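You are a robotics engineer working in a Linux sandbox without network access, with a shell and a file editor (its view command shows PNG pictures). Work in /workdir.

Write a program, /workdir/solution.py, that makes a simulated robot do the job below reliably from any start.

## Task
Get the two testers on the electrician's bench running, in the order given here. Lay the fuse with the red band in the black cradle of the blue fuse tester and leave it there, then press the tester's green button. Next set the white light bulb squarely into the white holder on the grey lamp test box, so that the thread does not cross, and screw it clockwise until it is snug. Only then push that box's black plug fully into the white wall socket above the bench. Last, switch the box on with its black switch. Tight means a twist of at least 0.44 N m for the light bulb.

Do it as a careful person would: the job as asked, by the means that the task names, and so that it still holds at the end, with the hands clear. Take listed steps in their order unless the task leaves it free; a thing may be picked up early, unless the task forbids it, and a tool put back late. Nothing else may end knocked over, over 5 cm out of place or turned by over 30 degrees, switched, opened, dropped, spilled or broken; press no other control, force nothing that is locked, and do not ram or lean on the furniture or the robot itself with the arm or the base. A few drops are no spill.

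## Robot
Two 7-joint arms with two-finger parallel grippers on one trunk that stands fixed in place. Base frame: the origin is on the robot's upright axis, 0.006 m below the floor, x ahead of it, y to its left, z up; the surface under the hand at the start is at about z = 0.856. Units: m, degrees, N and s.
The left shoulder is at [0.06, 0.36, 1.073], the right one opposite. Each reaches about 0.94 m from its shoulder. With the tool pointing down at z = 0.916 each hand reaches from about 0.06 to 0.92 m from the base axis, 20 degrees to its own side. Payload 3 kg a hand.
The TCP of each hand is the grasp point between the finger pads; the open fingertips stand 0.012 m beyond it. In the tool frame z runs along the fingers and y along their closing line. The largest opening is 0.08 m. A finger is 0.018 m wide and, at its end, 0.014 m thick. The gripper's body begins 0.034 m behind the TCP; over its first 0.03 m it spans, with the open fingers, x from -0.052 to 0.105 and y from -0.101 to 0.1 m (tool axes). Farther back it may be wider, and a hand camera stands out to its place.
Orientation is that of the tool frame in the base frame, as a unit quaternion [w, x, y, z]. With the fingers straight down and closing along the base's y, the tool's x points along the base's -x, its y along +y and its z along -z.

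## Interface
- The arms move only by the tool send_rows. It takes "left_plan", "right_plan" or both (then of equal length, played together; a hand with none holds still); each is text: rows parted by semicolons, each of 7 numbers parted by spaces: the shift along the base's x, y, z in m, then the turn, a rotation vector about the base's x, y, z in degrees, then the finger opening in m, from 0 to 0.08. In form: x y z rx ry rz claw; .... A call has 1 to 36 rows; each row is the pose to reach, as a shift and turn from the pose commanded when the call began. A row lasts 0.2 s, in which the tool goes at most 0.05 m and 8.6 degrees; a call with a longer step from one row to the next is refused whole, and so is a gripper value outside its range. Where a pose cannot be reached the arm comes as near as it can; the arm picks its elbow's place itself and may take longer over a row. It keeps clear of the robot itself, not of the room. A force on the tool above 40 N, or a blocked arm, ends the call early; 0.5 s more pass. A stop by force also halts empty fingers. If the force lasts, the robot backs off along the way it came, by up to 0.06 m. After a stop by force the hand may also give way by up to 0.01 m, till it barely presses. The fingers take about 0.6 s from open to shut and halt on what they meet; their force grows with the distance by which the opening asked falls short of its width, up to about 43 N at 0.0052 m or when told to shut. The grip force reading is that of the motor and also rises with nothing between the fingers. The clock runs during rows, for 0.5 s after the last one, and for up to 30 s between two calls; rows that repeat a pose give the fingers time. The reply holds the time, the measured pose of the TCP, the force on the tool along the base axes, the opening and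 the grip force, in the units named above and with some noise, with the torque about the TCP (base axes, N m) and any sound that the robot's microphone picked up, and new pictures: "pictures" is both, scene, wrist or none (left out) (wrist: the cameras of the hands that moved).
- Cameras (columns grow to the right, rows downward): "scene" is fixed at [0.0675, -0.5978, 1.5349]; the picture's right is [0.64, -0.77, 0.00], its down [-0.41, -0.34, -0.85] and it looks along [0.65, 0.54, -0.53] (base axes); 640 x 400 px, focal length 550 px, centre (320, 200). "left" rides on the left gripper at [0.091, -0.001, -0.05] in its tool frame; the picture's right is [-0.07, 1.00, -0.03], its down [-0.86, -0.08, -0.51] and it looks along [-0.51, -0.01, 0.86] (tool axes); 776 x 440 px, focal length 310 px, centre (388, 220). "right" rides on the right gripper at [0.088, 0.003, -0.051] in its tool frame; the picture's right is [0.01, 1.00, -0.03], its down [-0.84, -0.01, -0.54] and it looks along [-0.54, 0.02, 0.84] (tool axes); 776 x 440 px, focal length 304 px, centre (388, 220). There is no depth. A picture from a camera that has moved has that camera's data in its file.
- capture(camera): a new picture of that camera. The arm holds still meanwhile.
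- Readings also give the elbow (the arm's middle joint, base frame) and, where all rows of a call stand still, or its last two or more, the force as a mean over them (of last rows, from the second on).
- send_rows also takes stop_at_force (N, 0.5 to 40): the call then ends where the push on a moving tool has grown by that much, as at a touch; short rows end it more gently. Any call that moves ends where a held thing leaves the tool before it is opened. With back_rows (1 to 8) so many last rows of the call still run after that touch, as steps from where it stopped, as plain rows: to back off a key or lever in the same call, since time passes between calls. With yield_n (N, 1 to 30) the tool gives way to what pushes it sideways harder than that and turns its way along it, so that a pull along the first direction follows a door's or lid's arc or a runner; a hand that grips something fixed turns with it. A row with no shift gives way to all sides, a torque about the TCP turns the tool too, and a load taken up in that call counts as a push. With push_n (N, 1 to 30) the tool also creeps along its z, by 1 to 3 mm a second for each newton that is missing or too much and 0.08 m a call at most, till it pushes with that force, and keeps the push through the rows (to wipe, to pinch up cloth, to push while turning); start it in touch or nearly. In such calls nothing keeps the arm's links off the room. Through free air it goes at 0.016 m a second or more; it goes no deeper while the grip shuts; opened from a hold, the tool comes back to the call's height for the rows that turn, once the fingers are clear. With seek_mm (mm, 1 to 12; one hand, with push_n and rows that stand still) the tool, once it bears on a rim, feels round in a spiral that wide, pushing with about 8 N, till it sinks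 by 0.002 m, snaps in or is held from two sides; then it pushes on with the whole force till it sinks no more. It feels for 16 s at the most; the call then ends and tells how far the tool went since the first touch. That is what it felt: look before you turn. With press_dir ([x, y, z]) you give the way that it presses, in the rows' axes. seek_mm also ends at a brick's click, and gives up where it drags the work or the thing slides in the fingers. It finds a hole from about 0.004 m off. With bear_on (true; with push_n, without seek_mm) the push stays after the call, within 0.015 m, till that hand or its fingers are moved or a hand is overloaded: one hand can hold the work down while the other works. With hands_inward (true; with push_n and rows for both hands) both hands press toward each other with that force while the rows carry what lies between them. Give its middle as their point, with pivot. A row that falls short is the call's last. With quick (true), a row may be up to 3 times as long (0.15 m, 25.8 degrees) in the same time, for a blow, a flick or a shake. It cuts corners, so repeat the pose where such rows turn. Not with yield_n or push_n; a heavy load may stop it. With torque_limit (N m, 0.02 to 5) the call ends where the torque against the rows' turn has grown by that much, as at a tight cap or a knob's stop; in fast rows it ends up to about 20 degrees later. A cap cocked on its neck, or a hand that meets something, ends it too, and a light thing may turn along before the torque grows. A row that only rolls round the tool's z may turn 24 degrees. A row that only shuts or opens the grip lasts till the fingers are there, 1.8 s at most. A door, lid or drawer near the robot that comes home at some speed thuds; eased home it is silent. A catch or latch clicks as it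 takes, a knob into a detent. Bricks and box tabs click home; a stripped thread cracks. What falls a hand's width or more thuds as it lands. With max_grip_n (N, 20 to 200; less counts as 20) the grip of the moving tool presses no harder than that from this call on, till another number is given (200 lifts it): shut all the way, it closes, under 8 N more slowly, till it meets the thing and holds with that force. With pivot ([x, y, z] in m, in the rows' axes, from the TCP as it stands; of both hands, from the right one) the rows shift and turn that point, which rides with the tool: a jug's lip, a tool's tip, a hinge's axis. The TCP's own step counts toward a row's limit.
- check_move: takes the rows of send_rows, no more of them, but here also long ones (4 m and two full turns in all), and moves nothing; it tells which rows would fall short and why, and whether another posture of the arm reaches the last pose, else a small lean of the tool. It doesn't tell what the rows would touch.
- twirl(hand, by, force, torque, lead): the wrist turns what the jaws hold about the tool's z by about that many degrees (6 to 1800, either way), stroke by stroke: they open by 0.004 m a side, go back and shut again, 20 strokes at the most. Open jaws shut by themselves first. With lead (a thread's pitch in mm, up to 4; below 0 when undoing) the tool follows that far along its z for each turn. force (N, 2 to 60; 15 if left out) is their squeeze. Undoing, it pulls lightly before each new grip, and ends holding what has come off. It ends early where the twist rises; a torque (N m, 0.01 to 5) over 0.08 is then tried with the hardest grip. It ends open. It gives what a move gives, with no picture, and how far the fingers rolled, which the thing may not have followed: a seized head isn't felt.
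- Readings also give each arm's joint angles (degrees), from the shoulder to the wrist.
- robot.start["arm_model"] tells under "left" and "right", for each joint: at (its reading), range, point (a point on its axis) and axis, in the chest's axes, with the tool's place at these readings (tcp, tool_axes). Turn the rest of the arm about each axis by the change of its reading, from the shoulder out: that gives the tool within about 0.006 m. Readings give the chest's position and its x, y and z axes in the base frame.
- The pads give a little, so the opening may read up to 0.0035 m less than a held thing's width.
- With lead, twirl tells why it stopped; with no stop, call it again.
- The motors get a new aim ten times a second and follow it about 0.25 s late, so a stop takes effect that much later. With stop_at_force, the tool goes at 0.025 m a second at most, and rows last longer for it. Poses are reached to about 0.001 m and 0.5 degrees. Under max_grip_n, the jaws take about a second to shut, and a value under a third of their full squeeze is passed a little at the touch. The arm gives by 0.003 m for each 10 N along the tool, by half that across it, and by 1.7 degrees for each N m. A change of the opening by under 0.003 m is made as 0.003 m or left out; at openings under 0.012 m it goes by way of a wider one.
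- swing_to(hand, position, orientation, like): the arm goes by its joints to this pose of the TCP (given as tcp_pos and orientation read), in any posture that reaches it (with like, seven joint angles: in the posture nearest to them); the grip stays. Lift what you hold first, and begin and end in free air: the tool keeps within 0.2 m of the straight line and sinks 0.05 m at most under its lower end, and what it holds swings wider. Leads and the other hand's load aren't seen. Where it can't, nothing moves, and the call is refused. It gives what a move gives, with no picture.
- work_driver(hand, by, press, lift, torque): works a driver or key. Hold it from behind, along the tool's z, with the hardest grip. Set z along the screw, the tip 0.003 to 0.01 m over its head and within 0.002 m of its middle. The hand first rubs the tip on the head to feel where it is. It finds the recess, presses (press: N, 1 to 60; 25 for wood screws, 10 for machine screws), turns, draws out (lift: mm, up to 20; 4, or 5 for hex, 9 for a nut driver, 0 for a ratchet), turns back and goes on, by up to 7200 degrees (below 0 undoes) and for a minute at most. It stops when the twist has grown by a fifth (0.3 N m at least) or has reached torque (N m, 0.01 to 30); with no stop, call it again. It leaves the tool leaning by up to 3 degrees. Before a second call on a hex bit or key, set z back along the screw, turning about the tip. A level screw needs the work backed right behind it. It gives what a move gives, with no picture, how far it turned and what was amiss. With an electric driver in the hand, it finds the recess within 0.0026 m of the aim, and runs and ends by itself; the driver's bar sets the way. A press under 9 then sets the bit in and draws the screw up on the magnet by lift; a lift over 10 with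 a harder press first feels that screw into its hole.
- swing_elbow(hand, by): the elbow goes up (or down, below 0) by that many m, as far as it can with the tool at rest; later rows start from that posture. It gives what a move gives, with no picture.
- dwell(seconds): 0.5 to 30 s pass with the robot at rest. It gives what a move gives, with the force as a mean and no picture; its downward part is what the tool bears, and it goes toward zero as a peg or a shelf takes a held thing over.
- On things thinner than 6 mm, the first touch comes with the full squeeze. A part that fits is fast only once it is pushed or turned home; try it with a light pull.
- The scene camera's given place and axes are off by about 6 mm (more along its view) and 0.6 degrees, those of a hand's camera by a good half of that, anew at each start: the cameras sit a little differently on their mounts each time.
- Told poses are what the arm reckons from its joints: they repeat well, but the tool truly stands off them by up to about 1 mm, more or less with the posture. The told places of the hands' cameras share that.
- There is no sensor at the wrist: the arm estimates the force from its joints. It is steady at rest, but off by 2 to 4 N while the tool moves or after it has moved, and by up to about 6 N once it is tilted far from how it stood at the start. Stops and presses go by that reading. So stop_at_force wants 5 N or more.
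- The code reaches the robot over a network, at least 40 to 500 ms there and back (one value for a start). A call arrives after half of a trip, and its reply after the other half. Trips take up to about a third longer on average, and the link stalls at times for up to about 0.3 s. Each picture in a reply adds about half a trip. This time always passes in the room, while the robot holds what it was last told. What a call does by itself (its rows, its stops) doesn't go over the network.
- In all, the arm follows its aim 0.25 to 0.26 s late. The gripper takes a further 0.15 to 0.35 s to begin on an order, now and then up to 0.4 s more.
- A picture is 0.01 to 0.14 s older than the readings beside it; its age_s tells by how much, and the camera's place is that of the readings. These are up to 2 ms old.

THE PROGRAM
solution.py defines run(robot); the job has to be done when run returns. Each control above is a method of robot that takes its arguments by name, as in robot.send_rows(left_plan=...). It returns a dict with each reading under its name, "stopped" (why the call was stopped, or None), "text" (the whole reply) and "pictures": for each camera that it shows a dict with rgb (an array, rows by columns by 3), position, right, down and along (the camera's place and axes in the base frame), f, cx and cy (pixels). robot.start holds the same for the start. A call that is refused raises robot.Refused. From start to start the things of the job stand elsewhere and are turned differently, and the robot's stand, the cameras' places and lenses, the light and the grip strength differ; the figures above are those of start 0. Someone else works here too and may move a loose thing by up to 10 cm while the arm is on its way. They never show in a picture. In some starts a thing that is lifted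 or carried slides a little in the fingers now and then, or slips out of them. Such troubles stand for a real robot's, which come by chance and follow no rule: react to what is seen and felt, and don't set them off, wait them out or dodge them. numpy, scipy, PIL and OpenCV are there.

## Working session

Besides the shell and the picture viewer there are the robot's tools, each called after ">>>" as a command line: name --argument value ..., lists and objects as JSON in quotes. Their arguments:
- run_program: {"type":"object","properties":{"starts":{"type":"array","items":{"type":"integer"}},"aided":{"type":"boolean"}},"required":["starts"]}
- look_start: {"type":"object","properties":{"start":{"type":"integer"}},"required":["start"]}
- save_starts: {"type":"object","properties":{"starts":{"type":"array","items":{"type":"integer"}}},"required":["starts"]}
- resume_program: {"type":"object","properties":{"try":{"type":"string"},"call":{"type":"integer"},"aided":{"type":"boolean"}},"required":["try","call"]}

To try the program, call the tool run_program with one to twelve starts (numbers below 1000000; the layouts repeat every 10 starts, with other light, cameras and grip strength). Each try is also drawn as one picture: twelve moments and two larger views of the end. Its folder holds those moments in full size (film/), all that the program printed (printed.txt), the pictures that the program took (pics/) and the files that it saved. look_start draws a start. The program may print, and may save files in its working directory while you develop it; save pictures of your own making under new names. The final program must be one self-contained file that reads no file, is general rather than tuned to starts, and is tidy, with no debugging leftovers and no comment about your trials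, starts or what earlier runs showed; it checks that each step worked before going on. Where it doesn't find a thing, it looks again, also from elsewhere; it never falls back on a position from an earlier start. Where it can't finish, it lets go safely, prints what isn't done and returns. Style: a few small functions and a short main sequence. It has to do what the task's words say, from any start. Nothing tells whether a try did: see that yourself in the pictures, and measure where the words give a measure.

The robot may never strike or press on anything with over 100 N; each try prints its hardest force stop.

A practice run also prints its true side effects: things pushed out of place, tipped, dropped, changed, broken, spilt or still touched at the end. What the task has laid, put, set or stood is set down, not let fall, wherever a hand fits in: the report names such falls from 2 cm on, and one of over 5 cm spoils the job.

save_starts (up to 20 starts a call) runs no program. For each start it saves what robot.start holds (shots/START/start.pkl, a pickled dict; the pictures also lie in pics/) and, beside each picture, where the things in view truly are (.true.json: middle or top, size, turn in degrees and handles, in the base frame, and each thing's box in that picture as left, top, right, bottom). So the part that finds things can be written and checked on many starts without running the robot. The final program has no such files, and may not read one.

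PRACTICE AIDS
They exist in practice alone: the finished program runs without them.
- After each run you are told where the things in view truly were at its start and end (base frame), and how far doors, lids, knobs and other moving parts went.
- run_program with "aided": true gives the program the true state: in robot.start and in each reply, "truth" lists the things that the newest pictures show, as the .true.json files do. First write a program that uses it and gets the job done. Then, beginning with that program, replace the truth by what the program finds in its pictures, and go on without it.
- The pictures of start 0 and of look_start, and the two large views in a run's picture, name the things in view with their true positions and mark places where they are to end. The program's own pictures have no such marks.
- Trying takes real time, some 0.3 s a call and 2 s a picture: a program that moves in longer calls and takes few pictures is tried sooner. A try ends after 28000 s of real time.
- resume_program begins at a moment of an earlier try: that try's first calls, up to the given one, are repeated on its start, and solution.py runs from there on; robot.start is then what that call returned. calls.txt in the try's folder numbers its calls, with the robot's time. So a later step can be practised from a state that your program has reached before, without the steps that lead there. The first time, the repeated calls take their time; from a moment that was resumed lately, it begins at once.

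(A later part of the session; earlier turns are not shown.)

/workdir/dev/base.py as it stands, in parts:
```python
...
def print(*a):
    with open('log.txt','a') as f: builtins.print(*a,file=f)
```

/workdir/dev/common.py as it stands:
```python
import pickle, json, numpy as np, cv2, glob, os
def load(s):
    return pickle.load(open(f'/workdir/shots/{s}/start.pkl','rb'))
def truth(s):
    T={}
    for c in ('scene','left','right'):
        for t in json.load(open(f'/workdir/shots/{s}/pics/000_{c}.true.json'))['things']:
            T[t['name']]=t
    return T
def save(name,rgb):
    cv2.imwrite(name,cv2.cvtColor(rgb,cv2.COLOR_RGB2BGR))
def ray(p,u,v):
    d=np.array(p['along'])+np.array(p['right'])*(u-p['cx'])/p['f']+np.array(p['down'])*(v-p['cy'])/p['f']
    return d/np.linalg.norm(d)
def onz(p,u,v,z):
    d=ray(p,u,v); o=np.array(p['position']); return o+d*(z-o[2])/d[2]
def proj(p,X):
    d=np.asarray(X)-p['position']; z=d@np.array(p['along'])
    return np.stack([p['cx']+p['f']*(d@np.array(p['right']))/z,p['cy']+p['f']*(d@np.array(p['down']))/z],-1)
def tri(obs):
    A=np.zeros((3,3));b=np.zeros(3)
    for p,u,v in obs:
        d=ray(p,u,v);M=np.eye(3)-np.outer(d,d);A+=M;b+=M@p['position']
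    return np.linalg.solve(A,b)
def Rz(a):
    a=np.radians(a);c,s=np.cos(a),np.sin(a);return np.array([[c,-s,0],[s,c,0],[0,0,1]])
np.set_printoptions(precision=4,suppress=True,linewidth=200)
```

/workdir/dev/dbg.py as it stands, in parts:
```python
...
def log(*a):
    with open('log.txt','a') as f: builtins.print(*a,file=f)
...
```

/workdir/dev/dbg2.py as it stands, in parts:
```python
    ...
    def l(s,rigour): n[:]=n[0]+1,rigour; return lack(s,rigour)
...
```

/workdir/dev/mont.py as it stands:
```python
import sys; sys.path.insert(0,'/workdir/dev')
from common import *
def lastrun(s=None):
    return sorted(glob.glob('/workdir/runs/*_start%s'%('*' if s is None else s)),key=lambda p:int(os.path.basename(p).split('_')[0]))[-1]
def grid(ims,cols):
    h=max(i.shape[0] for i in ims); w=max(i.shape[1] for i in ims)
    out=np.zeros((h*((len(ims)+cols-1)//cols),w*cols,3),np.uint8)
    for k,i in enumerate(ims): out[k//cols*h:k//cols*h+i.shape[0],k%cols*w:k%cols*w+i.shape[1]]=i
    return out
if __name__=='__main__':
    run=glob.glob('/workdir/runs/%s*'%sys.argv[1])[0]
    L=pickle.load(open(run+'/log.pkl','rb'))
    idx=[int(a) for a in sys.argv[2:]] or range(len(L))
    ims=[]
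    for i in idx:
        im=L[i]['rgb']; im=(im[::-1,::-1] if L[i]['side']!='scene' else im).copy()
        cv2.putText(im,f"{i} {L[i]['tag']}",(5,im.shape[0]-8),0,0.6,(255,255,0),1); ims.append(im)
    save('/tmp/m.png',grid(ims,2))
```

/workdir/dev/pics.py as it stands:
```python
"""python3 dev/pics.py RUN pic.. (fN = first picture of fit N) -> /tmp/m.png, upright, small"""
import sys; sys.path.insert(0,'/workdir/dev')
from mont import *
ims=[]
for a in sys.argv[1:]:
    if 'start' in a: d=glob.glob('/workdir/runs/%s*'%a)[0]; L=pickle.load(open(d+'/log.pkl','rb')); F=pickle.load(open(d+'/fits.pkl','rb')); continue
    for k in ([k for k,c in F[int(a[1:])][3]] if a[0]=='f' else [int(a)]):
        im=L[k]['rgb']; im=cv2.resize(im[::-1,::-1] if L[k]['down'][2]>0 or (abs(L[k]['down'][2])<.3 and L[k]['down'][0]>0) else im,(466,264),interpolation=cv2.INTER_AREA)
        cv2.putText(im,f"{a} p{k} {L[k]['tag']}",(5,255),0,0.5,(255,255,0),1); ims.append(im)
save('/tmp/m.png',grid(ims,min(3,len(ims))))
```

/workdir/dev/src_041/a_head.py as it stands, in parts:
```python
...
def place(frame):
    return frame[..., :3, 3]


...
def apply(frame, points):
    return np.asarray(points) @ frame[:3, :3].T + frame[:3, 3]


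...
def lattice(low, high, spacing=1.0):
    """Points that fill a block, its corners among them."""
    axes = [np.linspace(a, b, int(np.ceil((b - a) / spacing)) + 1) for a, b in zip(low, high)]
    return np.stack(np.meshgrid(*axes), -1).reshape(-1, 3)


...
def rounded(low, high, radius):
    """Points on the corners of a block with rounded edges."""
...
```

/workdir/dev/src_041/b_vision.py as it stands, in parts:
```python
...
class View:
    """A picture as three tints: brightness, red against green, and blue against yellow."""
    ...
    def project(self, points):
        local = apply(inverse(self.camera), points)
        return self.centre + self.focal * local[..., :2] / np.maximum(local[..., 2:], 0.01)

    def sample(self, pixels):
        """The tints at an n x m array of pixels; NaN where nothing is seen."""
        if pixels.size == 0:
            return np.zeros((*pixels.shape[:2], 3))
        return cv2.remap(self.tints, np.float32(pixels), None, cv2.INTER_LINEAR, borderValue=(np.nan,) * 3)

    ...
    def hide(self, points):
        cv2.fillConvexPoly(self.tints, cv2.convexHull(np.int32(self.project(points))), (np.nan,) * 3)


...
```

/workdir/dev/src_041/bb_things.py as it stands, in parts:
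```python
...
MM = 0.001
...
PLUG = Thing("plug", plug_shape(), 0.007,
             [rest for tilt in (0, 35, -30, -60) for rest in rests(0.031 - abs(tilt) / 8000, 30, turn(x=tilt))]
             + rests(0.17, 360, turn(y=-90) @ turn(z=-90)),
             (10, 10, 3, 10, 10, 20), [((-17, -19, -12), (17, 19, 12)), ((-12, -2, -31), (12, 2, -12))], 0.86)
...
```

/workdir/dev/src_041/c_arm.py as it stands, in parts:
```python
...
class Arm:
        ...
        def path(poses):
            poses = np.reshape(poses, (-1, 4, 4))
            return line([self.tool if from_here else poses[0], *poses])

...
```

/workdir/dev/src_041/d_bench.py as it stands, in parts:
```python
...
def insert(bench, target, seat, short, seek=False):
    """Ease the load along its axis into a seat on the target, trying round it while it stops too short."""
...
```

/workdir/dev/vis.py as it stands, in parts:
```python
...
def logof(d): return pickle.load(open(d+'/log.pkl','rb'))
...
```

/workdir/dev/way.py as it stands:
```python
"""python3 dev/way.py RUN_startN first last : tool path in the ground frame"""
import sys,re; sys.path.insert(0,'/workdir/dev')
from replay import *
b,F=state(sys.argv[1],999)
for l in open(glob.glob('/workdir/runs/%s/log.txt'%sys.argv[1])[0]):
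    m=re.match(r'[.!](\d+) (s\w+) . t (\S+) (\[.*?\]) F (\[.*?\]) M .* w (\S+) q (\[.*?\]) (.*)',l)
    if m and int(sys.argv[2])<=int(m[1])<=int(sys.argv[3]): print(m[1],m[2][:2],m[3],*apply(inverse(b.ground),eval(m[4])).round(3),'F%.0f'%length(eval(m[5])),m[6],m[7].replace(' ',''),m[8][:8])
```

```bash
cd /workdir && A='## plug_in' W=150 dev/lg 042 '^[!]|FAILED|chose|##|slide|route|fit plug' | head -90; python3 - <<'E'
import pickle
L=pickle.load(open('runs/042_start7/log.pkl','rb'))
print([(k,l['tag'].split()[0]) for k,l in enumerate(L)][18:])
E
python3 dev/way.py 042_start7 93 112;  python3 dev/pics.py 042_start7 20 21 22 23 24 25
```

```text
=== 042_start14
## plug_in call 97 cpu 23
#11 [108] fit plug sup 0.77 ev 191 err [1. 0.7 -0.5] yaw 15 tilt 21.1 (true 15 22)
# chose cost 3.2 16/21/-0.3 -> -19/71/0.6 gap 7 33 open 0.068
# slide [-0.4 -0. 0.] [-0.1 -0. 0.] w 0.0538
# chose cost 0.0 -19/71/0.6 -> -19/71/0.6 gap 33 open 0.064
# slide [-11.1 0.1 17.] [-21.9 -0.6 -42.8] w 0.0355
!127 r t 271.8 [0.8662, -0.3338, 1.045] F [3.4, -4.8, -1.9] M [0.04, 0.09, 0.34] w 0.0355 {'force': 6} 
!128 r t 275.7 [0.8726, -0.334, 1.0461] F [-0.3, -3.4, -1.6] M [0.08, 0.09, 0.38] w 0.0355 {'push_n': 12, 'seek_mm': 6} 
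# slide [-0.7 -0.2 0.3] [-1.4 -0.7 -0.9] w 0.0355
!130 r t 282.2 [0.8848, -0.3329, 1.0451] F [-28.1, -3.6, -3.4] M [0.03, 0.27, 0.62] w 0.0355 {'push_n': 30} snap 
#! FAILED the right hand finds no clear way
!132 swing_to r t 286.7 [0.8831, -0.3314, 1.0406] F [-5.4, -0.6, -0.1] M [0.07, 0.03, 0.48] w 0.0511 dq 35.5 stopped (right hand): the force on the to
#! FAILED the right arm was stopped on its way
#! FAILED the right hand finds no clear way
## plug_in call 133 cpu 28
!134 swing_to r t 290.9 [0.8782, -0.3344, 1.036] F [-4.4, -0.4, 0.1] M [0.03, 0.12, 0.24] w 0.0671 dq 35.6 stopped (right hand): the force on the tool
#! FAILED the right arm was stopped on its way
## plug_in call 136 cpu 28
#17 [145] fit plug sup 0.68 ev 148 err [-0. 0.4 -0.2] yaw -84 tilt 90.8 (true -85 90)
#18 [152] fit plug sup 0.70 ev 154 err [0.4 0.4 -0.7] yaw -84 tilt 90.9 (true -85 90)
## switch_on call 152 cpu 33
# chose cost 0.2 -45/50/0.8 -> -45/14/0.2 gap 14 open 0.030
!176 r t 364.5 [0.6897, -0.0078, 0.8976] F [0.2, -0.7, -0.4] M [0.14, -0.17, -0.07] w 0.0296 click 
=== 042_start7
## plug_in call 85 cpu 22
#11 [99] fit plug sup 0.65 ev 122 err [-0.9 0. -1.] yaw -20 tilt 13.4 (true -19 14)
# chose cost 3.8 56/65/0.9 -> 2/60/0.9 gap 12 23 open 0.050
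!108 r t 206.7 [0.9088, -0.2617, 0.8877] F [-3.0, 1.1, 3.3] M [-0.06, 0.15, -0.01] w 0.05 {'force': 9} 
#! FAILED the plug is not in the hand
## plug_in call 113 cpu 28
#13 [125] fit plug sup 0.62 ev 125 err [-0.3 0.8 -0.8] yaw 4 tilt 0.6 (true 3 1)
#! FAILED the right hand finds no clear way
## plug_in call 125 cpu 31
#14 [132] fit plug sup 0.60 ev 112 err [-0.7 0.3 -0.3] yaw 1 tilt 2.0 (true 3 1)
#! FAILED the right hand finds no clear way
## plug_in call 132 cpu 34
#15 [138] fit plug sup 0.60 ev 114 err [-0.2 1.2 -0.8] yaw 2 tilt 1.3 (true 3 1)
#! FAILED the right hand finds no clear way
## plug_in call 138 cpu 36
#16 [144] fit plug sup 0.60 ev 112 err [-0.2 0.5 -0.7] yaw 1 tilt 1.6 (true 3 1)
#! FAILED the right hand finds no clear way
[(18, '88'), (19, '93'), (20, '99'), (21, '107'), (22, '111'), (23, '118'), (24, '122'), (25, '125'), (26, '127'), (27, '130'), (28, '132'), (29, '134'), (30, '136'), (31, '138'), (32, '140'), (33, '142'), (34, '144')]
94 sw 177.8 -0.111 0.058 0.116 F1 0.08 [2,37,5,92,-46,23,55] dq 1.1  
95 sw 179.1 -0.11 0.013 0.104 F1 0.08 [1,39,2,90,-29,26,34] dq 1.0  
96 sw 181.0 -0.117 -0.023 0.082 F1 0.08 [-3,42,3,85,2,36,-13] dq 0.4  
97 sw 182.9 -0.116 -0.025 0.077 F2 0.08 [-7,44,4,80,32,44,-60] dq 1.3  
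98 sw 184.8 -0.092 -0.019 0.108 F2 0.08 [-10,48,4,75,64,53,-107] dq 1.7  
100 sw 191.8 -0.087 -0.006 0.103 F1 0.08 [-9,49,3,74,68,54,-68] dq 0.3  
101 sw 193.5 -0.083 0.006 0.097 F0 0.08 [-8,50,3,74,72,54,-29] dq 0.4  
102 sw 195.2 -0.078 0.017 0.092 F1 0.08 [-7,51,3,73,76,54,10] dq 1.4  
103 sw 196.6 -0.082 0.009 0.068 F2 0.08 [-7,53,2,74,77,54,34] dq 1.7  
104 sw 197.8 -0.073 0.011 0.069 F1 0.08 [-6,54,2,72,80,52,51] dq 2.0  
105 sw 198.7 -0.062 0.029 0.065 F2 0.08 [-6,56,4,70,82,50,56] dq 2.3  
106 se 200.5 -0.062 0.029 0.065 F2 0.05 [-6,56,4,70,82,50,56]    
108 se 206.7 -0.038 0.066 0.047 F5 0.05 [-3,63,4,60,80,48,59]  {'stop_
109 se 208.9 -0.039 0.066 0.045 F2 0.0097 [-2,63,4,60,80,48,59]    
110 se 210.1 -0.039 0.066 0.056 F3 0.0097 [-2,61,4,61,80,48,59]    
112 se 212.1 -0.039 0.065 0.057 F2 0.0256 [-3,61,4,61,80,48,60]    
```

View /tmp/m.png

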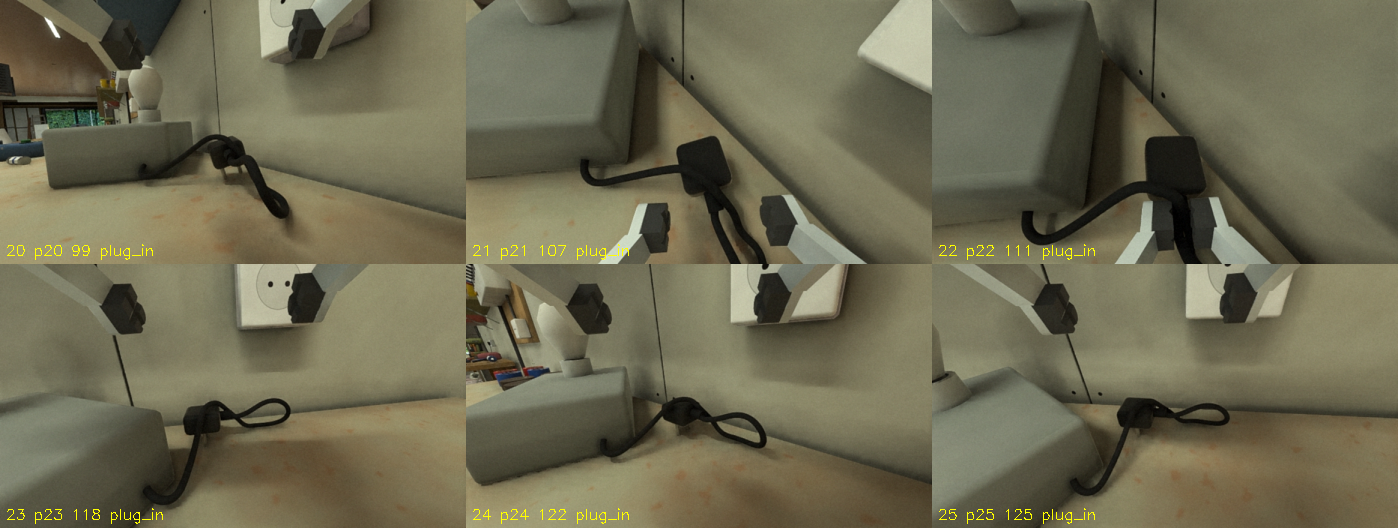

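```bash
cd /workdir && sed -n 1,75p dev/src/b_vision.py; sed -n 1,93p dev/src/bb_things.py | grep -n -i -A4 "^PLUG\|^class\|def " | head -90; cat dev/fits.py
```

```text
# ---------------------------------------------------------------- vision

LIGHT, RED, BLUE = np.eye(3)
FINGER_TIP = lattice((-0.009, 0, -0.012), (0.009, 0.014, 0.012))
FINGER_ROOT = lattice((-0.01, 0.008, -0.04), (0.01, 0.026, -0.02))


def fingers(opening, shape):
    one = shape + (0, opening / 2, 0)
    return [one, one * (1, -1, 1)]


def blur(picture, width):
    return cv2.GaussianBlur(picture, (0, 0), width)


class View:
    """A picture as three tints: brightness, red against green, and blue against yellow."""

    def __init__(self, picture, camera):
        self.camera, self.focal = camera, picture["f"]
        self.centre = np.array([picture["cx"], picture["cy"]]) - 0.5
        red, green, blue = np.moveaxis(picture["rgb"] / np.median(picture["rgb"][::4, ::4], axis=(0, 1)), 2, 0)
        light = (red + green + blue) / 3
        colours = np.dstack([red - green, blue - (red + green) / 2]) / (light[..., None] + 0.15)
        self.tints = np.float32(np.dstack([blur(2 * np.sqrt(light), 0.6), blur(colours, 1)]))

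    def project(self, points):
        local = apply(inverse(self.camera), points)
        return self.centre + self.focal * local[..., :2] / np.maximum(local[..., 2:], 0.01)

    def sample(self, pixels):
        """The tints at an n x m array of pixels; NaN where nothing is seen."""
        if pixels.size == 0:
            return np.zeros((*pixels.shape[:2], 3))
        return cv2.remap(self.tints, np.float32(pixels), None, cv2.INTER_LINEAR, borderValue=(np.nan,) * 3)

    def glows(self, middle):
        """Whether the glass round a place is bright and without any shading."""
        light = self.sample(self.project(middle + lathe([(0.014, -0.005), (0.014, 0.012)]))[None])[0] @ LIGHT
        light = light[np.isfinite(light)]
        return len(light) > 20 and light.mean() > 2.3 and light.std() < 0.01 * light.mean()

    def hide(self, points):
        cv2.fillConvexPoly(self.tints, cv2.convexHull(np.int32(self.project(points))), (np.nan,) * 3)


def part(points, tint, spacing=0.002, bare=lambda normal: True):
    """Samples along the edges of a convex part that stands out from its surround by the tint.

    A sample holds its place, the edge's direction, the normals of the faces on either side
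    (zero for a face that isn't bare), the tint and a weight.
    """
    hull, samples = ConvexHull(points), []
    normals = np.array([normal * bare(normal) for normal in hull.equations[:, :3]])
    for face, corner in product(np.flatnonzero(normals.any(1)), range(3)):
        inner, start, end = points[np.roll(hull.simplices[face], -corner)]
        normal, beyond = normals[face], normals[hull.neighbors[face, corner]]
        if normal @ beyond < 0.9999:
            along = (end - start) * np.sign(np.cross(end - start, normal) @ (start - inner))
            count = int(length(along) / spacing) + 1
            samples += [np.r_[start + (end - start) * (n + 0.5) / count, along, normal, beyond, tint,
                              length(along) / spacing / count] for n in range(count)]
    return np.array(samples)


class Match(namedtuple("Match", "evidence support frame")):
    """A fitted frame, with the sum and the share of its outline that lies on edges; true if convincing."""

    def __bool__(self):
        return bool(self.support > 0.45 and self.evidence > 12)

    def score(self):
        return self.support + self.evidence / 200

7:def rod(radius, start, end, frame=UPRIGHT, sides=24):
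8-    return MM * apply(frame, lathe([(radius, start), (radius, end)], sides))
9-
10-
11:def slab(low, high):
12-    return lattice(MM * np.array(low), MM * np.array(high))
13-
14-
15:def pads_shape():
16-    profile = ((-8, -5.4), (10.2, -5.4), (10.2, 9), (0, 12), (-8, 11.5))
17-    pads = fingers(0.08, MM * np.array([(x, y, z) for y in (0, 8.4) for x, z in profile]))
18-    return Shape(pads[0], *(part(pad, -8 * LIGHT) for pad in pads))
19-
--
21:def fuse_shape(colour):
22:    def side(normal):
23-        return abs(normal[0]) < 0.5
24-
25-    band, white, core = (rod(radius, -end, end, turn(y=90), 8) for radius, end in ((9.4, 3.2), (9.1, 14.9), (9, 23)))
26-    whole = MM * apply(turn(y=90), lathe([(7.8, -25), (9.3, -23), (9.3, 23), (7.8, 25)], 8))
--
30:def tester_shape():
31-    case = MM * rounded((-124, -19, -50), (33, 111, -9), 8)
32-    brass = (slab((-101.5, y, -5.5), (-68.5, y + 17.7, -5.3)) for y in (17.15, 57.15))
33-    return Shape(case, part(case, 4 * BLUE, 0.005), part(rod(9, -6, -1, shift(-1.5)), -5 * RED - 2 * BLUE),
34-                 part(slab((-15, 24, -8), (15, 94.4, -7.8)), 4 * LIGHT),
--
38:def bulb_shape():
39-    glass = MM * lathe([(14, -55.5), (29.5, -19.9), (30.2, -0.9), (21.5, 18.2), (9.5, 25)])
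40-    return Shape(glass, part(glass, 6 * LIGHT + 12 * BLUE), part(rod(13, -79.5, -55.5), -10 * LIGHT))
41-
42-
43:def box_shape():
44-    case = MM * rounded((-60, -70, -95), (140, 70, -25), 6.5)
45-    return Shape(case, part(case, 30 * BLUE, 0.006), part(rod(20, -25, 0), 10 * LIGHT),
46-                 part(rod(15.1, -0.2, 0), -6 * LIGHT), part(slab((79.4, -71, -75), (100.6, -70, -45)), -10 * LIGHT))
47-
--
49:def plug_shape():
50-    body, outlet = MM * rounded((-18, -20, -12), (18, 20, 12), 6.4), shift(z=1.8) @ turn(x=90)
51-    return Shape(body, part(body, -8 * LIGHT), part(rod(5.25, 20, 34.3, outlet), -8 * LIGHT, 0.001),
52-                 part(rod(3, 34.3, 42, outlet), -8 * LIGHT, bare=lambda normal: abs(normal[1]) < 0.5), plain=True)
53-
--
55:def socket_shape():
56-    plate = slab((0, -41.5, -41.5), (6.9, 41.5, 41.5))
57-    holes = (rod(2.75, 0, 0.3, shift(y=y, z=-0.4) @ turn(y=90)) for y in (-9.5, 9.5))
58-    return Shape(plate, part(plate, 8 * LIGHT, 0.004), part(rod(24.1, 0, 0.3, turn(y=90)), 8 * LIGHT, 0.006),
59-                 *(part(hole, -5 * LIGHT, 0.0006) for hole in holes))
--
62:def rests(height, step, tilt=UPRIGHT, span=360):
63-    return [(height, turn(z=yaw) @ tilt) for yaw in range(0, span, step)]
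64-
65-
66-PADS = pads_shape()
--
80:PLUG = Thing("plug", plug_shape(), 0.007,
81-             [rest for tilt in (0, 35, -30, -60) for rest in rests(0.031 - abs(tilt) / 8000, 30, turn(x=tilt))]
82-             + rests(0.17, 360, turn(y=-90) @ turn(z=-90)),
83-             (10, 10, 3, 10, 10, 20), [((-17, -19, -12), (17, 19, 12)), ((-12, -2, -31), (12, 2, -12))], 0.86)
84-
--
91:PLUGGED = shift(-0.012) @ turn(y=-90) @ turn(z=-90)  # the plug's place with its cord down, from the socket
92-
93-
import sys; sys.path.insert(0,'/workdir/dev')
from vis import *
d=sorted(glob.glob('/workdir/runs/%s*'%sys.argv[1]))[0]; L=logof(d); F=pickle.load(open(d+'/fits.pkl','rb'))
TH={t.name:t for t in globals().values() if isinstance(t,Thing)}; ims=[]
for i in map(int,sys.argv[2:]):
    kind,n,fr,V=F[i]
    for k,c in V:
        v=View(L[k],c); v.rgb=L[k]['rgb']; ims.append(overlay(v,TH[n].shape,fr,380,1.6,0.7,f'#{i} p{k} {kind} {n}'))
save('/tmp/m.png',grid(ims,min(4,len(ims))))
```

```bash
cd /workdir && cat > dev/t_cord.py <<'E'
import sys; sys.path.insert(0,'/workdir/dev')
from vis import *
from scipy import ndimage
def cord_points(plug, views):
    grid = lattice((-0.055, -0.075, -0.012), (0.055, 0.05, 0.04), 0.003)
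    points = apply(plug, grid); seen=[]
    for view in views:
        light = np.nan_to_num(view.tints[..., 0], nan=0)
        ratio = view.tints / cv2.morphologyEx(light, cv2.MORPH_CLOSE, np.ones((31, 31)))[..., None]
        v=copy(view); v.tints=np.float32(ratio)
        v.hide(apply(plug, 1.1*PLUG.shape.hull if hasattr(PLUG.shape,'hull') else 1.1*MM * rounded((-18, -20, -12), (18, 20, 12), 6.4)))
        px=v.project(points); n=len(px)
        seen.append(np.concatenate([v.sample(px[i:i+20000][None])[0][:,0] for i in range(0,n,20000)]))
    seen=np.array(seen)
    return grid[((seen<0.7).sum(0)>=2)&~(seen>0.7).any(0)], grid[((seen<0.7).sum(0)>=3)]
ims=[]
for a in sys.argv[1:]:
    run,i=a.split(':'); d=sorted(glob.glob('/workdir/runs/%s'%run))[0]; L=logof(d); F=pickle.load(open(d+'/fits.pkl','rb'))
    fits=[f for f in F if f[0]=='fit' and f[1]=='plug' and len(f[3])==3 and 'find' not in L[f[3][0][0]]['tag']]
    kind,n,fr,V=fits[int(i)]
    views=[View(L[k],c) for k,c in V]; P,P3=cord_points(fr,views)
    row=[]
    for (k,c),v in zip(V,views):
        im=L[k]['rgb'].copy(); cx,cy=np.int32(v.project(place(fr)))
        im=cv2.getRectSubPix(im,(260,260),(float(cx),float(cy)))
        if L[k]['down'][2]>0: im=im[::-1,::-1]
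        row.append(cv2.resize(im,(170,170),interpolation=cv2.INTER_AREA))
    top=np.full((170,170,3),255,np.uint8); T=lambda p:(int(85+p[0]*1300),int(70-p[1]*1300))
    cv2.rectangle(top,T((-.018,-.02)),T((.018,.02)),(0,0,0),1)
    for p in P[np.argsort(P[:,2])]: cv2.circle(top,T(p),2,(int(np.clip((p[2]+.012)*8000,0,255)),60,int(np.clip(255-(p[2]+.012)*8000,0,255))),-1)
    for p in P3: cv2.circle(top,T(p),0,(0,255,0),-1)
    cv2.putText(top,a,(2,165),0,.4,(0,0,0)); ims.append(np.hstack(row+[top]))
save('/tmp/m.png',grid(ims,2))
E
ls -d runs/03[5-8]* runs/04* | tr '\n' ' '; python3 dev/t_cord.py 041_start7:0 041_start7:1 042_start7:0 042_start7:1 041_start1:0 041_start4:0 041_start8:0 042_start14:0 038_start0:0 038_start3:0 038_start6:0 038_start9:0
```

```text
runs/035_start3 runs/035_start6 runs/036_start3 runs/037_start3 runs/038_start0 runs/038_start3 runs/038_start6 runs/038_start8 runs/038_start9 runs/040_start1 runs/040_start4 runs/040_start7 runs/040_start8 runs/041_start1 runs/041_start4 runs/041_start7 runs/041_start8 runs/042_start14 runs/042_start7 
```

View /tmp/m.png

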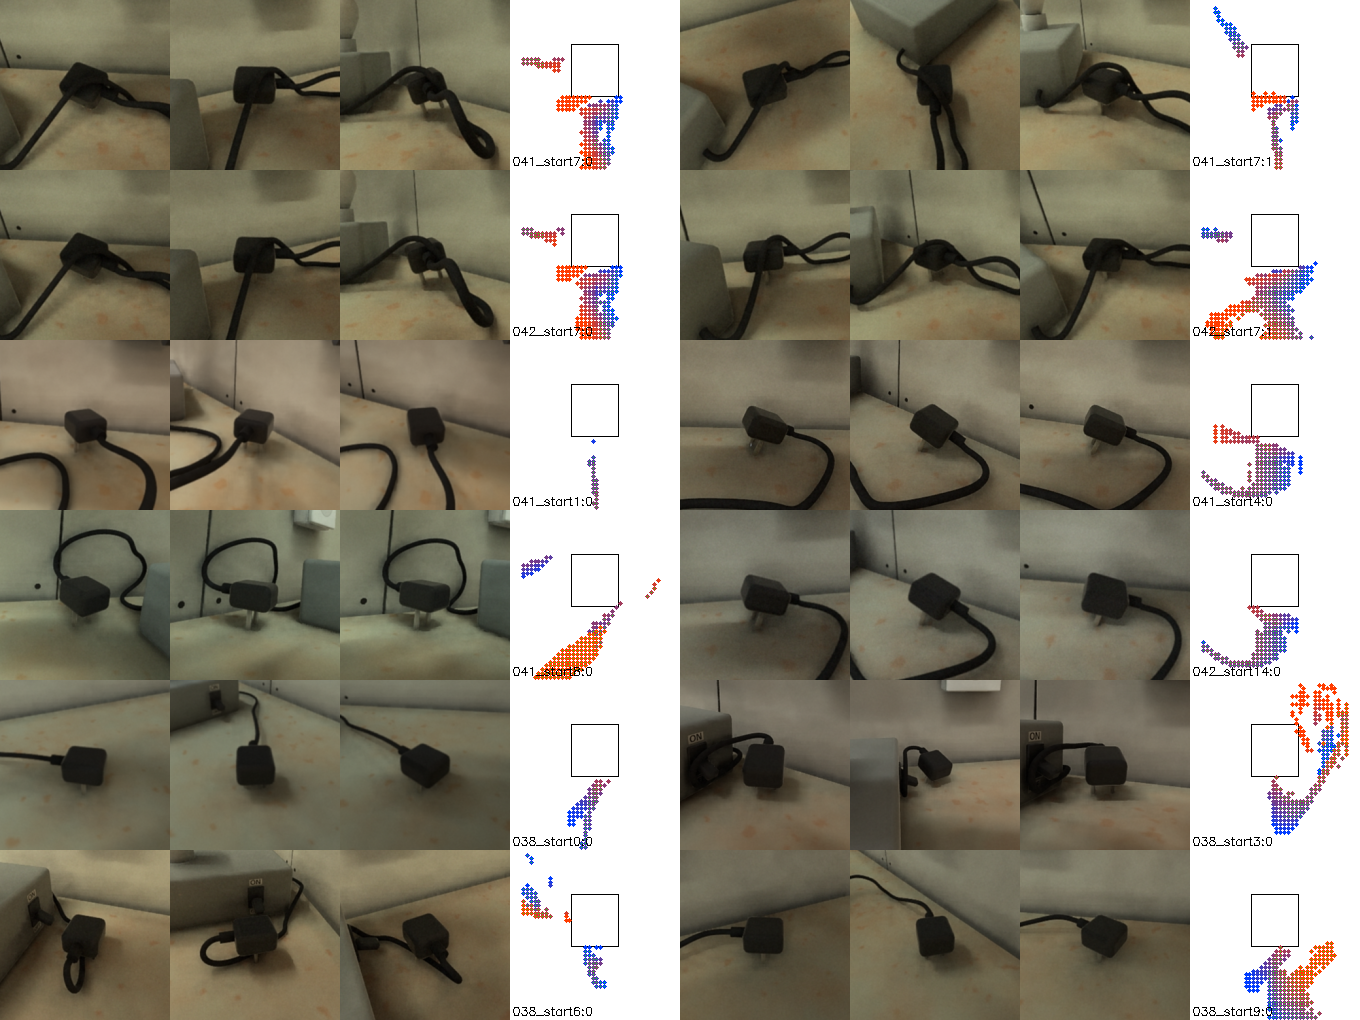

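```bash
cd /workdir && cat dev/cases.py; cat dev/plan.py
```

```text
"""recorded fits of the runs, with the truth at that time"""
import sys; sys.path.insert(0,'/workdir/dev')
import os; os.environ['OMP_NUM_THREADS']=os.environ['OPENBLAS_NUM_THREADS']='1'
from vis import *
NAME={'red fuse':'red fuse','blue fuse':'blue fuse','yellow fuse':'yellow fuse','bulb':'light bulb','plug':'lamp test box plug','lamp test box':'lamp test box','fuse tester':'fuse cradle','wall socket':'lamp test box socket'}
class C: pass
def cases(name,kinds,runs):
    for d in sorted(sum((glob.glob('/workdir/runs/%s*'%r) for r in runs),[])):
        if not os.path.exists(d+'/fits.pkl'): continue
        L=logof(d)
        for i,(kind,n,fr,V) in enumerate(pickle.load(open(d+'/fits.pkl','rb'))):
            if n!=name or kind not in kinds: continue
            c=C(); c.id='%s#%d'%(d.split('/')[-1].replace('_start','_'),i); c.kind=kind; c.frame=fr; c.views=[]
            for k,cm in V:
                p=L[k]; v=View(p,cm); v.rgb=p['rgb']; v.tool=toolof(p); v.width=p['reply'][p['side']+'_gripper_width']
                for f in fingers(v.width-0.001,1.1*np.vstack([FINGER_TIP,FINGER_ROOT])): v.hide(apply(v.tool,f))
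                c.views.append(v)
            T=L[V[-1][0]]['truth']; c.t=T.get(NAME[name]); c.T=T
            t=L[-1]['truth'].get('lamp test box socket')
            if t is None or c.t is None: continue
            c.ground=pose(t['centre'])@turn(z=t['yaw']+90)@shift(-.011,0,-.17)
            yield c
"""offline planner test: python3 dev/plan.py STEP[,STEP] START|rN ...   (kinematic fake robot, true frames)"""
import sys,time; sys.path.insert(0,'/workdir/dev')
import os; os.environ['OMP_NUM_THREADS']=os.environ['OPENBLAS_NUM_THREADS']='1'
from common import *
for _f in ('a','b','bb','c','d','e'): exec(open(glob.glob('/workdir/dev/src/%s_*'%_f)[0]).read())
def layouts():
    if os.path.exists('/workdir/dev/layouts.pkl'): return pickle.load(open('/workdir/dev/layouts.pkl','rb'))
    out={}
    for d in glob.glob('/workdir/runs/015*'):
        T=pickle.load(open(d+'/log.pkl','rb'))[-1]['truth']; t=T['lamp test box socket']
        G=pose(t['centre'])@turn(z=t['yaw']+90)@shift(-.011,0,-.17); z=G[2,3]; F={}
        t=T['red fuse']; F['FUSE']=pose(t['centre'])@turn(z=t['yaw'])
        for c in('blue','yellow'): t=T[c+' fuse']; F[c.upper()+'_FUSE']=pose(t['centre'])@turn(z=t['yaw'])
        t=T['fuse cradle']; F['TESTER']=pose(t['top'])@turn(z=t['yaw']+90)@shift(.085,-.046,.008)
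        t=T['light bulb']; F['BULB']=shift(*t['centre'][:2],z+.08)
        t=T['lamp test box']; F['BOX']=pose(t['centre'])@turn(z=t['yaw'])@shift(-.04,0,.0475)
        t=T['lamp test box plug']; F['PLUG']=pose(t['centre'])@turn(z=t['yaw'])@shift(z=.0095)
        out[int(d.split('start')[1])%10]={k:inverse(G)@v for k,v in F.items()}
    pickle.dump(out,open('/workdir/dev/layouts.pkl','wb')); return out
LAY=layouts()
LAY[3]['PLUG']=shift(-.035,.063,.029)@turn(z=118)@turn(x=-12)@turn(y=-4); LAY[4]['PLUG']=LAY[4]['PLUG']@turn(x=21); LAY[7]['PLUG']=LAY[7]['PLUG']@turn(y=-10)
def case(name):
    if name[0]!='r':
        t=truth(name)['lamp test box socket']; F=dict(LAY[int(name)%10])
        return pose(t['centre'])@turn(z=t['yaw']+90)@shift(-.011,0,-.17),F
    r=np.random.default_rng(int(name[1:])); u=r.uniform; yaw=u(-7,7)
    G=shift(u(.79,.92)+yaw*.008,u(-.47,-.36)+yaw*.016,u(.84,.865))@turn(z=yaw); F=dict(LAY[r.integers(10)])
    while True:
        B=shift(u(-.21,-.07),u(.03,.33),.095)@turn(z=u(-180,180) if os.environ.get('ANY') else u(-185,15))@shift(-.04); c=apply(B,lattice((-.06,-.07,0),(.14,.07,0)))
        if c[:,0].max()>.035 or c[:,0].min()<-.315 or c[:,1].max()>.44: continue
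        bl=[(B,*MM*np.array(BOX.bulk[0]))]; ex=apply(B,(.14,0,-.064))
        P=shift(u(-.24,-.02) if u()<.5 else u(-.045,-.02),u(-.2,.3),.031)@turn(z=u(-180,180))@turn(x=r.choice([0,0,u(-20,20)]))
        if clearance(balls([place(P)]),bl)<.045 or not .08<length(place(P)-ex)<.32: continue
        U=shift(u(-.3,-.05),u(-.1,.45),.08)
        if clearance(balls([place(U)-(0,0,.03)]),bl)<.06 or length(place(U-P)[:2])<.09: continue
        F.update(BOX=B,PLUG=P,BULB=U); return G,F
class Fake:
    class Refused(Exception): pass
    def __init__(s):
        s.start=load(0); s.r={k:v for k,v in s.start.items() if k!='pictures'}; s.n=0
        s.ch={d:Chain(s.start['arm_model'][d],pose(s.start['chest position'])) for d in('left','right')}; s.cmd={d:s.ch[d].forward([np.radians(s.r[d+'_joint angles'])])[7,0] for d in s.ch}
        for d in s.ch: s.put(d,np.radians(s.r[d+'_joint angles']))
        s.start=dict(s.r)
    def put(s,d,q,stopped=None):
        T=s.ch[d].forward([q])[7,0]; x,y,z,w=Rotation.from_matrix(T[:3,:3]).as_quat(); s.n+=1
        s.r.update({d+'_joint angles':np.degrees(q),d+'_tcp_pos':place(T),d+'_orientation':[w,x,y,z],'stopped':stopped,'heard':'click snap'}); return s.r
    def swing_to(s,hand,position,orientation,like): s.cmd[hand]=s.ch[hand].forward([np.radians(like)])[7,0]; return s.put(hand,np.radians(like))
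    def send_rows(s,**k):
        d='left' if 'left_plan' in k else 'right'; q=np.radians(s.r[d+'_joint angles']); C=s.cmd[d]
        for row in k[d+'_plan'].split(';'):
            v=np.array(row.split(),float); s.cmd[d]=pose(place(C)+v[:3],(turn(*v[3:6])@C)[:3,:3]); (n,),ok=s.ch[d].solve(s.cmd[d],q[None])
            if not ok.all(): say('SHORT')
            else: q=n
        s.r[d+'_gripper_width']=v[6] or s.w
        return s.put(d,q)
class Done(Exception): pass
OUT=[]
def say(*a): OUT.append(' '.join(map(str,a)))
class V:
    def __init__(s,arm): s.camera=arm.tool@pose(CAMERA)
    def glows(s,m): return any("o30" in o for o in OUT)
Arm.look=lambda a:V(a)
def _tool(T): return '%.0f/%.0f/%+.1f'%(heading(T[:,2]) if T[2,2]>-.999 else heading(-T[:,0]),angle(T[:3,2],(0,0,-1)),T[2,0])
_choose=Arm.choose
def choose(arm,options,blocks,*a,**k):
    t=time.time(); options=list(options); o,q=_choose(arm,options,blocks,*a,**k)
    if len(o.poses)>1 and not k.get('from_here') and 'patience' not in k and not arm.load: say('[c%.1f %s>%s gap%s o%.0f %.0fs]'%(o.cost,_tool(o.poses[1]),_tool([*o.poses,*o.later][-1]),'/'.join('%.0f'%(1000*hand_clearance(line([P[0],*P]),o.opening,blocks)) for P in(o.poses,o.later) if len(P)),1000*o.opening,time.time()-t)); LAST.append((arm,o,q,blocks))
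    return o,q
Arm.choose=choose; LAST=[]
_route=Arm.route
def route(arm,goal,lack):
    n=[0,1]; t=time.time()
    def l(s,rigour): n[:]=n[0]+1,rigour; return lack(s,rigour)
    try: S=_route(arm,goal,l)
    except Blocked: say('NOROUTE',np.degrees([arm.joints,goal]).round().astype(int).tolist()); raise
    if n[1]<1 or arm.load: say('<%s%d r%.2f s%d d%.0f %.0fs>'%('L' if arm.load else '',*n,len(S),np.abs(goal-arm.joints).sum(),time.time()-t))
    return S
Arm.route=route
TRUE={}
def _fit(thing,views,guesses): return Match(100,.9,TRUE[thing])
Thing.fit=_fit; Thing.guesses=lambda t,*a:[TRUE[t]]
Bench.confirm=lambda b,t,v:b.frames[t]
def check_load(arm): return Match(99,1,arm.tool@inverse(arm.load[1])),None
def insert(bench,target,seat,*a,**k): bench.arm.move(seat@bench.arm.load[1]); raise Done
_let=let_go
def let_go(bench):
    arm=bench.arm; t=arm.load[0]; F=arm.tool@inverse(arm.load[1]); F[2,3]=bench.ground[2,3]+t.rests[0][0]; arm.move(F@arm.load[1])
    if t is BOX and length(place(F-TRUE[t]))>.06: R=inverse(TRUE[t])@TRUE[PLUG]; R[0,3]+=.04; TRUE[PLUG]=F@R@shift(z=-.007)@turn(x=-45)
    TRUE[t]=F; F=inverse(bench.ground)@F; say('put',t.name,place(F)[:2].round(2),'%.0f'%heading(F[:,0])); _let(bench)
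_feel=Arm.feel
def feel(arm,goal,force,*a):
    if force==15:
        M=goal@inverse(arm.aim); c=TRUE[BOX]@shift(.04); say('slide %.0fdeg'%heading(M[:,0]),place(inverse(c)@M@c).round(3)[:2])
        for t in(BOX,BULB): TRUE[t]=M@TRUE[t]
    return _feel(arm,goal,force,*a)
Arm.feel=feel
def everything(b):
    r=b.arm.robot; b.locate(SOCKET,35,3); b.park(); say('first',r.n)
    for f,w,t,F in((fit_the_bulb,.057,BULB,TRUE[BOX]@HOLDER),(plug_in,.04,PLUG,TRUE[SOCKET]@PLUGGED)):
        r.w=w
        try: f(b)
        except Done: b.arm.load=None; withdraw(b,t); TRUE[t]=b.frames[t]=F
    r.w=.013; switch_on(b)
def test(name,step):
    G,F=case(name); robot=Fake(); b=Bench(robot); b.ground=G; OUT.clear(); LAST.clear()
    TRUE.update({globals()[k]:G@v for k,v in F.items()}); TRUE[SOCKET]=G@shift(z=.17)
    if step in('plug','switch'): TRUE[BULB]=TRUE[BOX]@HOLDER
    if step=='switch': TRUE[PLUG]=TRUE[SOCKET]@PLUGGED
    r=np.random.default_rng(abs(int(name.lstrip('r'))))
    if step=='lying': h,t=BULB.rests[1+r.integers(12)]; TRUE[BULB]=raised(pose(place(TRUE[BULB])),h-.08)@t
    if step.startswith('moved'):
        r=np.random.default_rng([int(name.lstrip('r')),int(step[5:])]); step='fuse'; b.frames=dict(TRUE); bl=b.blocks(FUSE,'bench')
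        while True:
            M=pose(apply(turn(z=r.uniform(0,360)),(r.uniform(.04,.1),0,0)))@TRUE[FUSE]@turn(z=r.uniform(-40,40))
            if clearance(balls(apply(M,lattice((-.025,-.009,0),(.025,.009,0),.01))),bl)>.008 and (inverse(G)@M)[0,3]>-.56: break
        TRUE[FUSE]=M; M=inverse(G)@M; say('fuse',place(M)[:2].round(3),'%.0f'%heading(M[:,0]))
    b.frames=dict(TRUE); robot.w=dict(fuse=.0155,bulb=.057,lying=.057,plug=.04,switch=.013,button=0,room=.04,all=.04)[step]
    for a in(b.arm,b.idle): a.move(rest_pose(a))
    if step=='button': b.use('left')
    f=dict(fuse=lay_the_fuse,button=press_the_button,bulb=fit_the_bulb,lying=fit_the_bulb,plug=plug_in,switch=switch_on,all=everything)[step]
    def g(b):
        try: f(b)
        except Failed as e: import traceback; say('FAILED:',e,[f.name for f in traceback.extract_tb(e.__traceback__)][1:-2]); raise
    t=time.time()
    try: ok=not persist(g,b,int(os.environ.get('A',1)))
    except Done: ok=True
    d=lambda k:'%s(%.2f,%.2f,%.0f)'%(k.lower(),*place(F[k])[:2],heading(F[k][:,0]))
    print('ok ' if ok else 'BAD',name,step,*(map(d,('BOX','PLUG','BULB')) if not ok or os.environ.get('V') else ()),*OUT,'calls',robot.n,'%.0fs'%(time.time()-t),flush=True); return b
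if __name__=='__main__':
    for step in sys.argv[1].split(','):
        for n in sys.argv[2:]: test(n,step)
```

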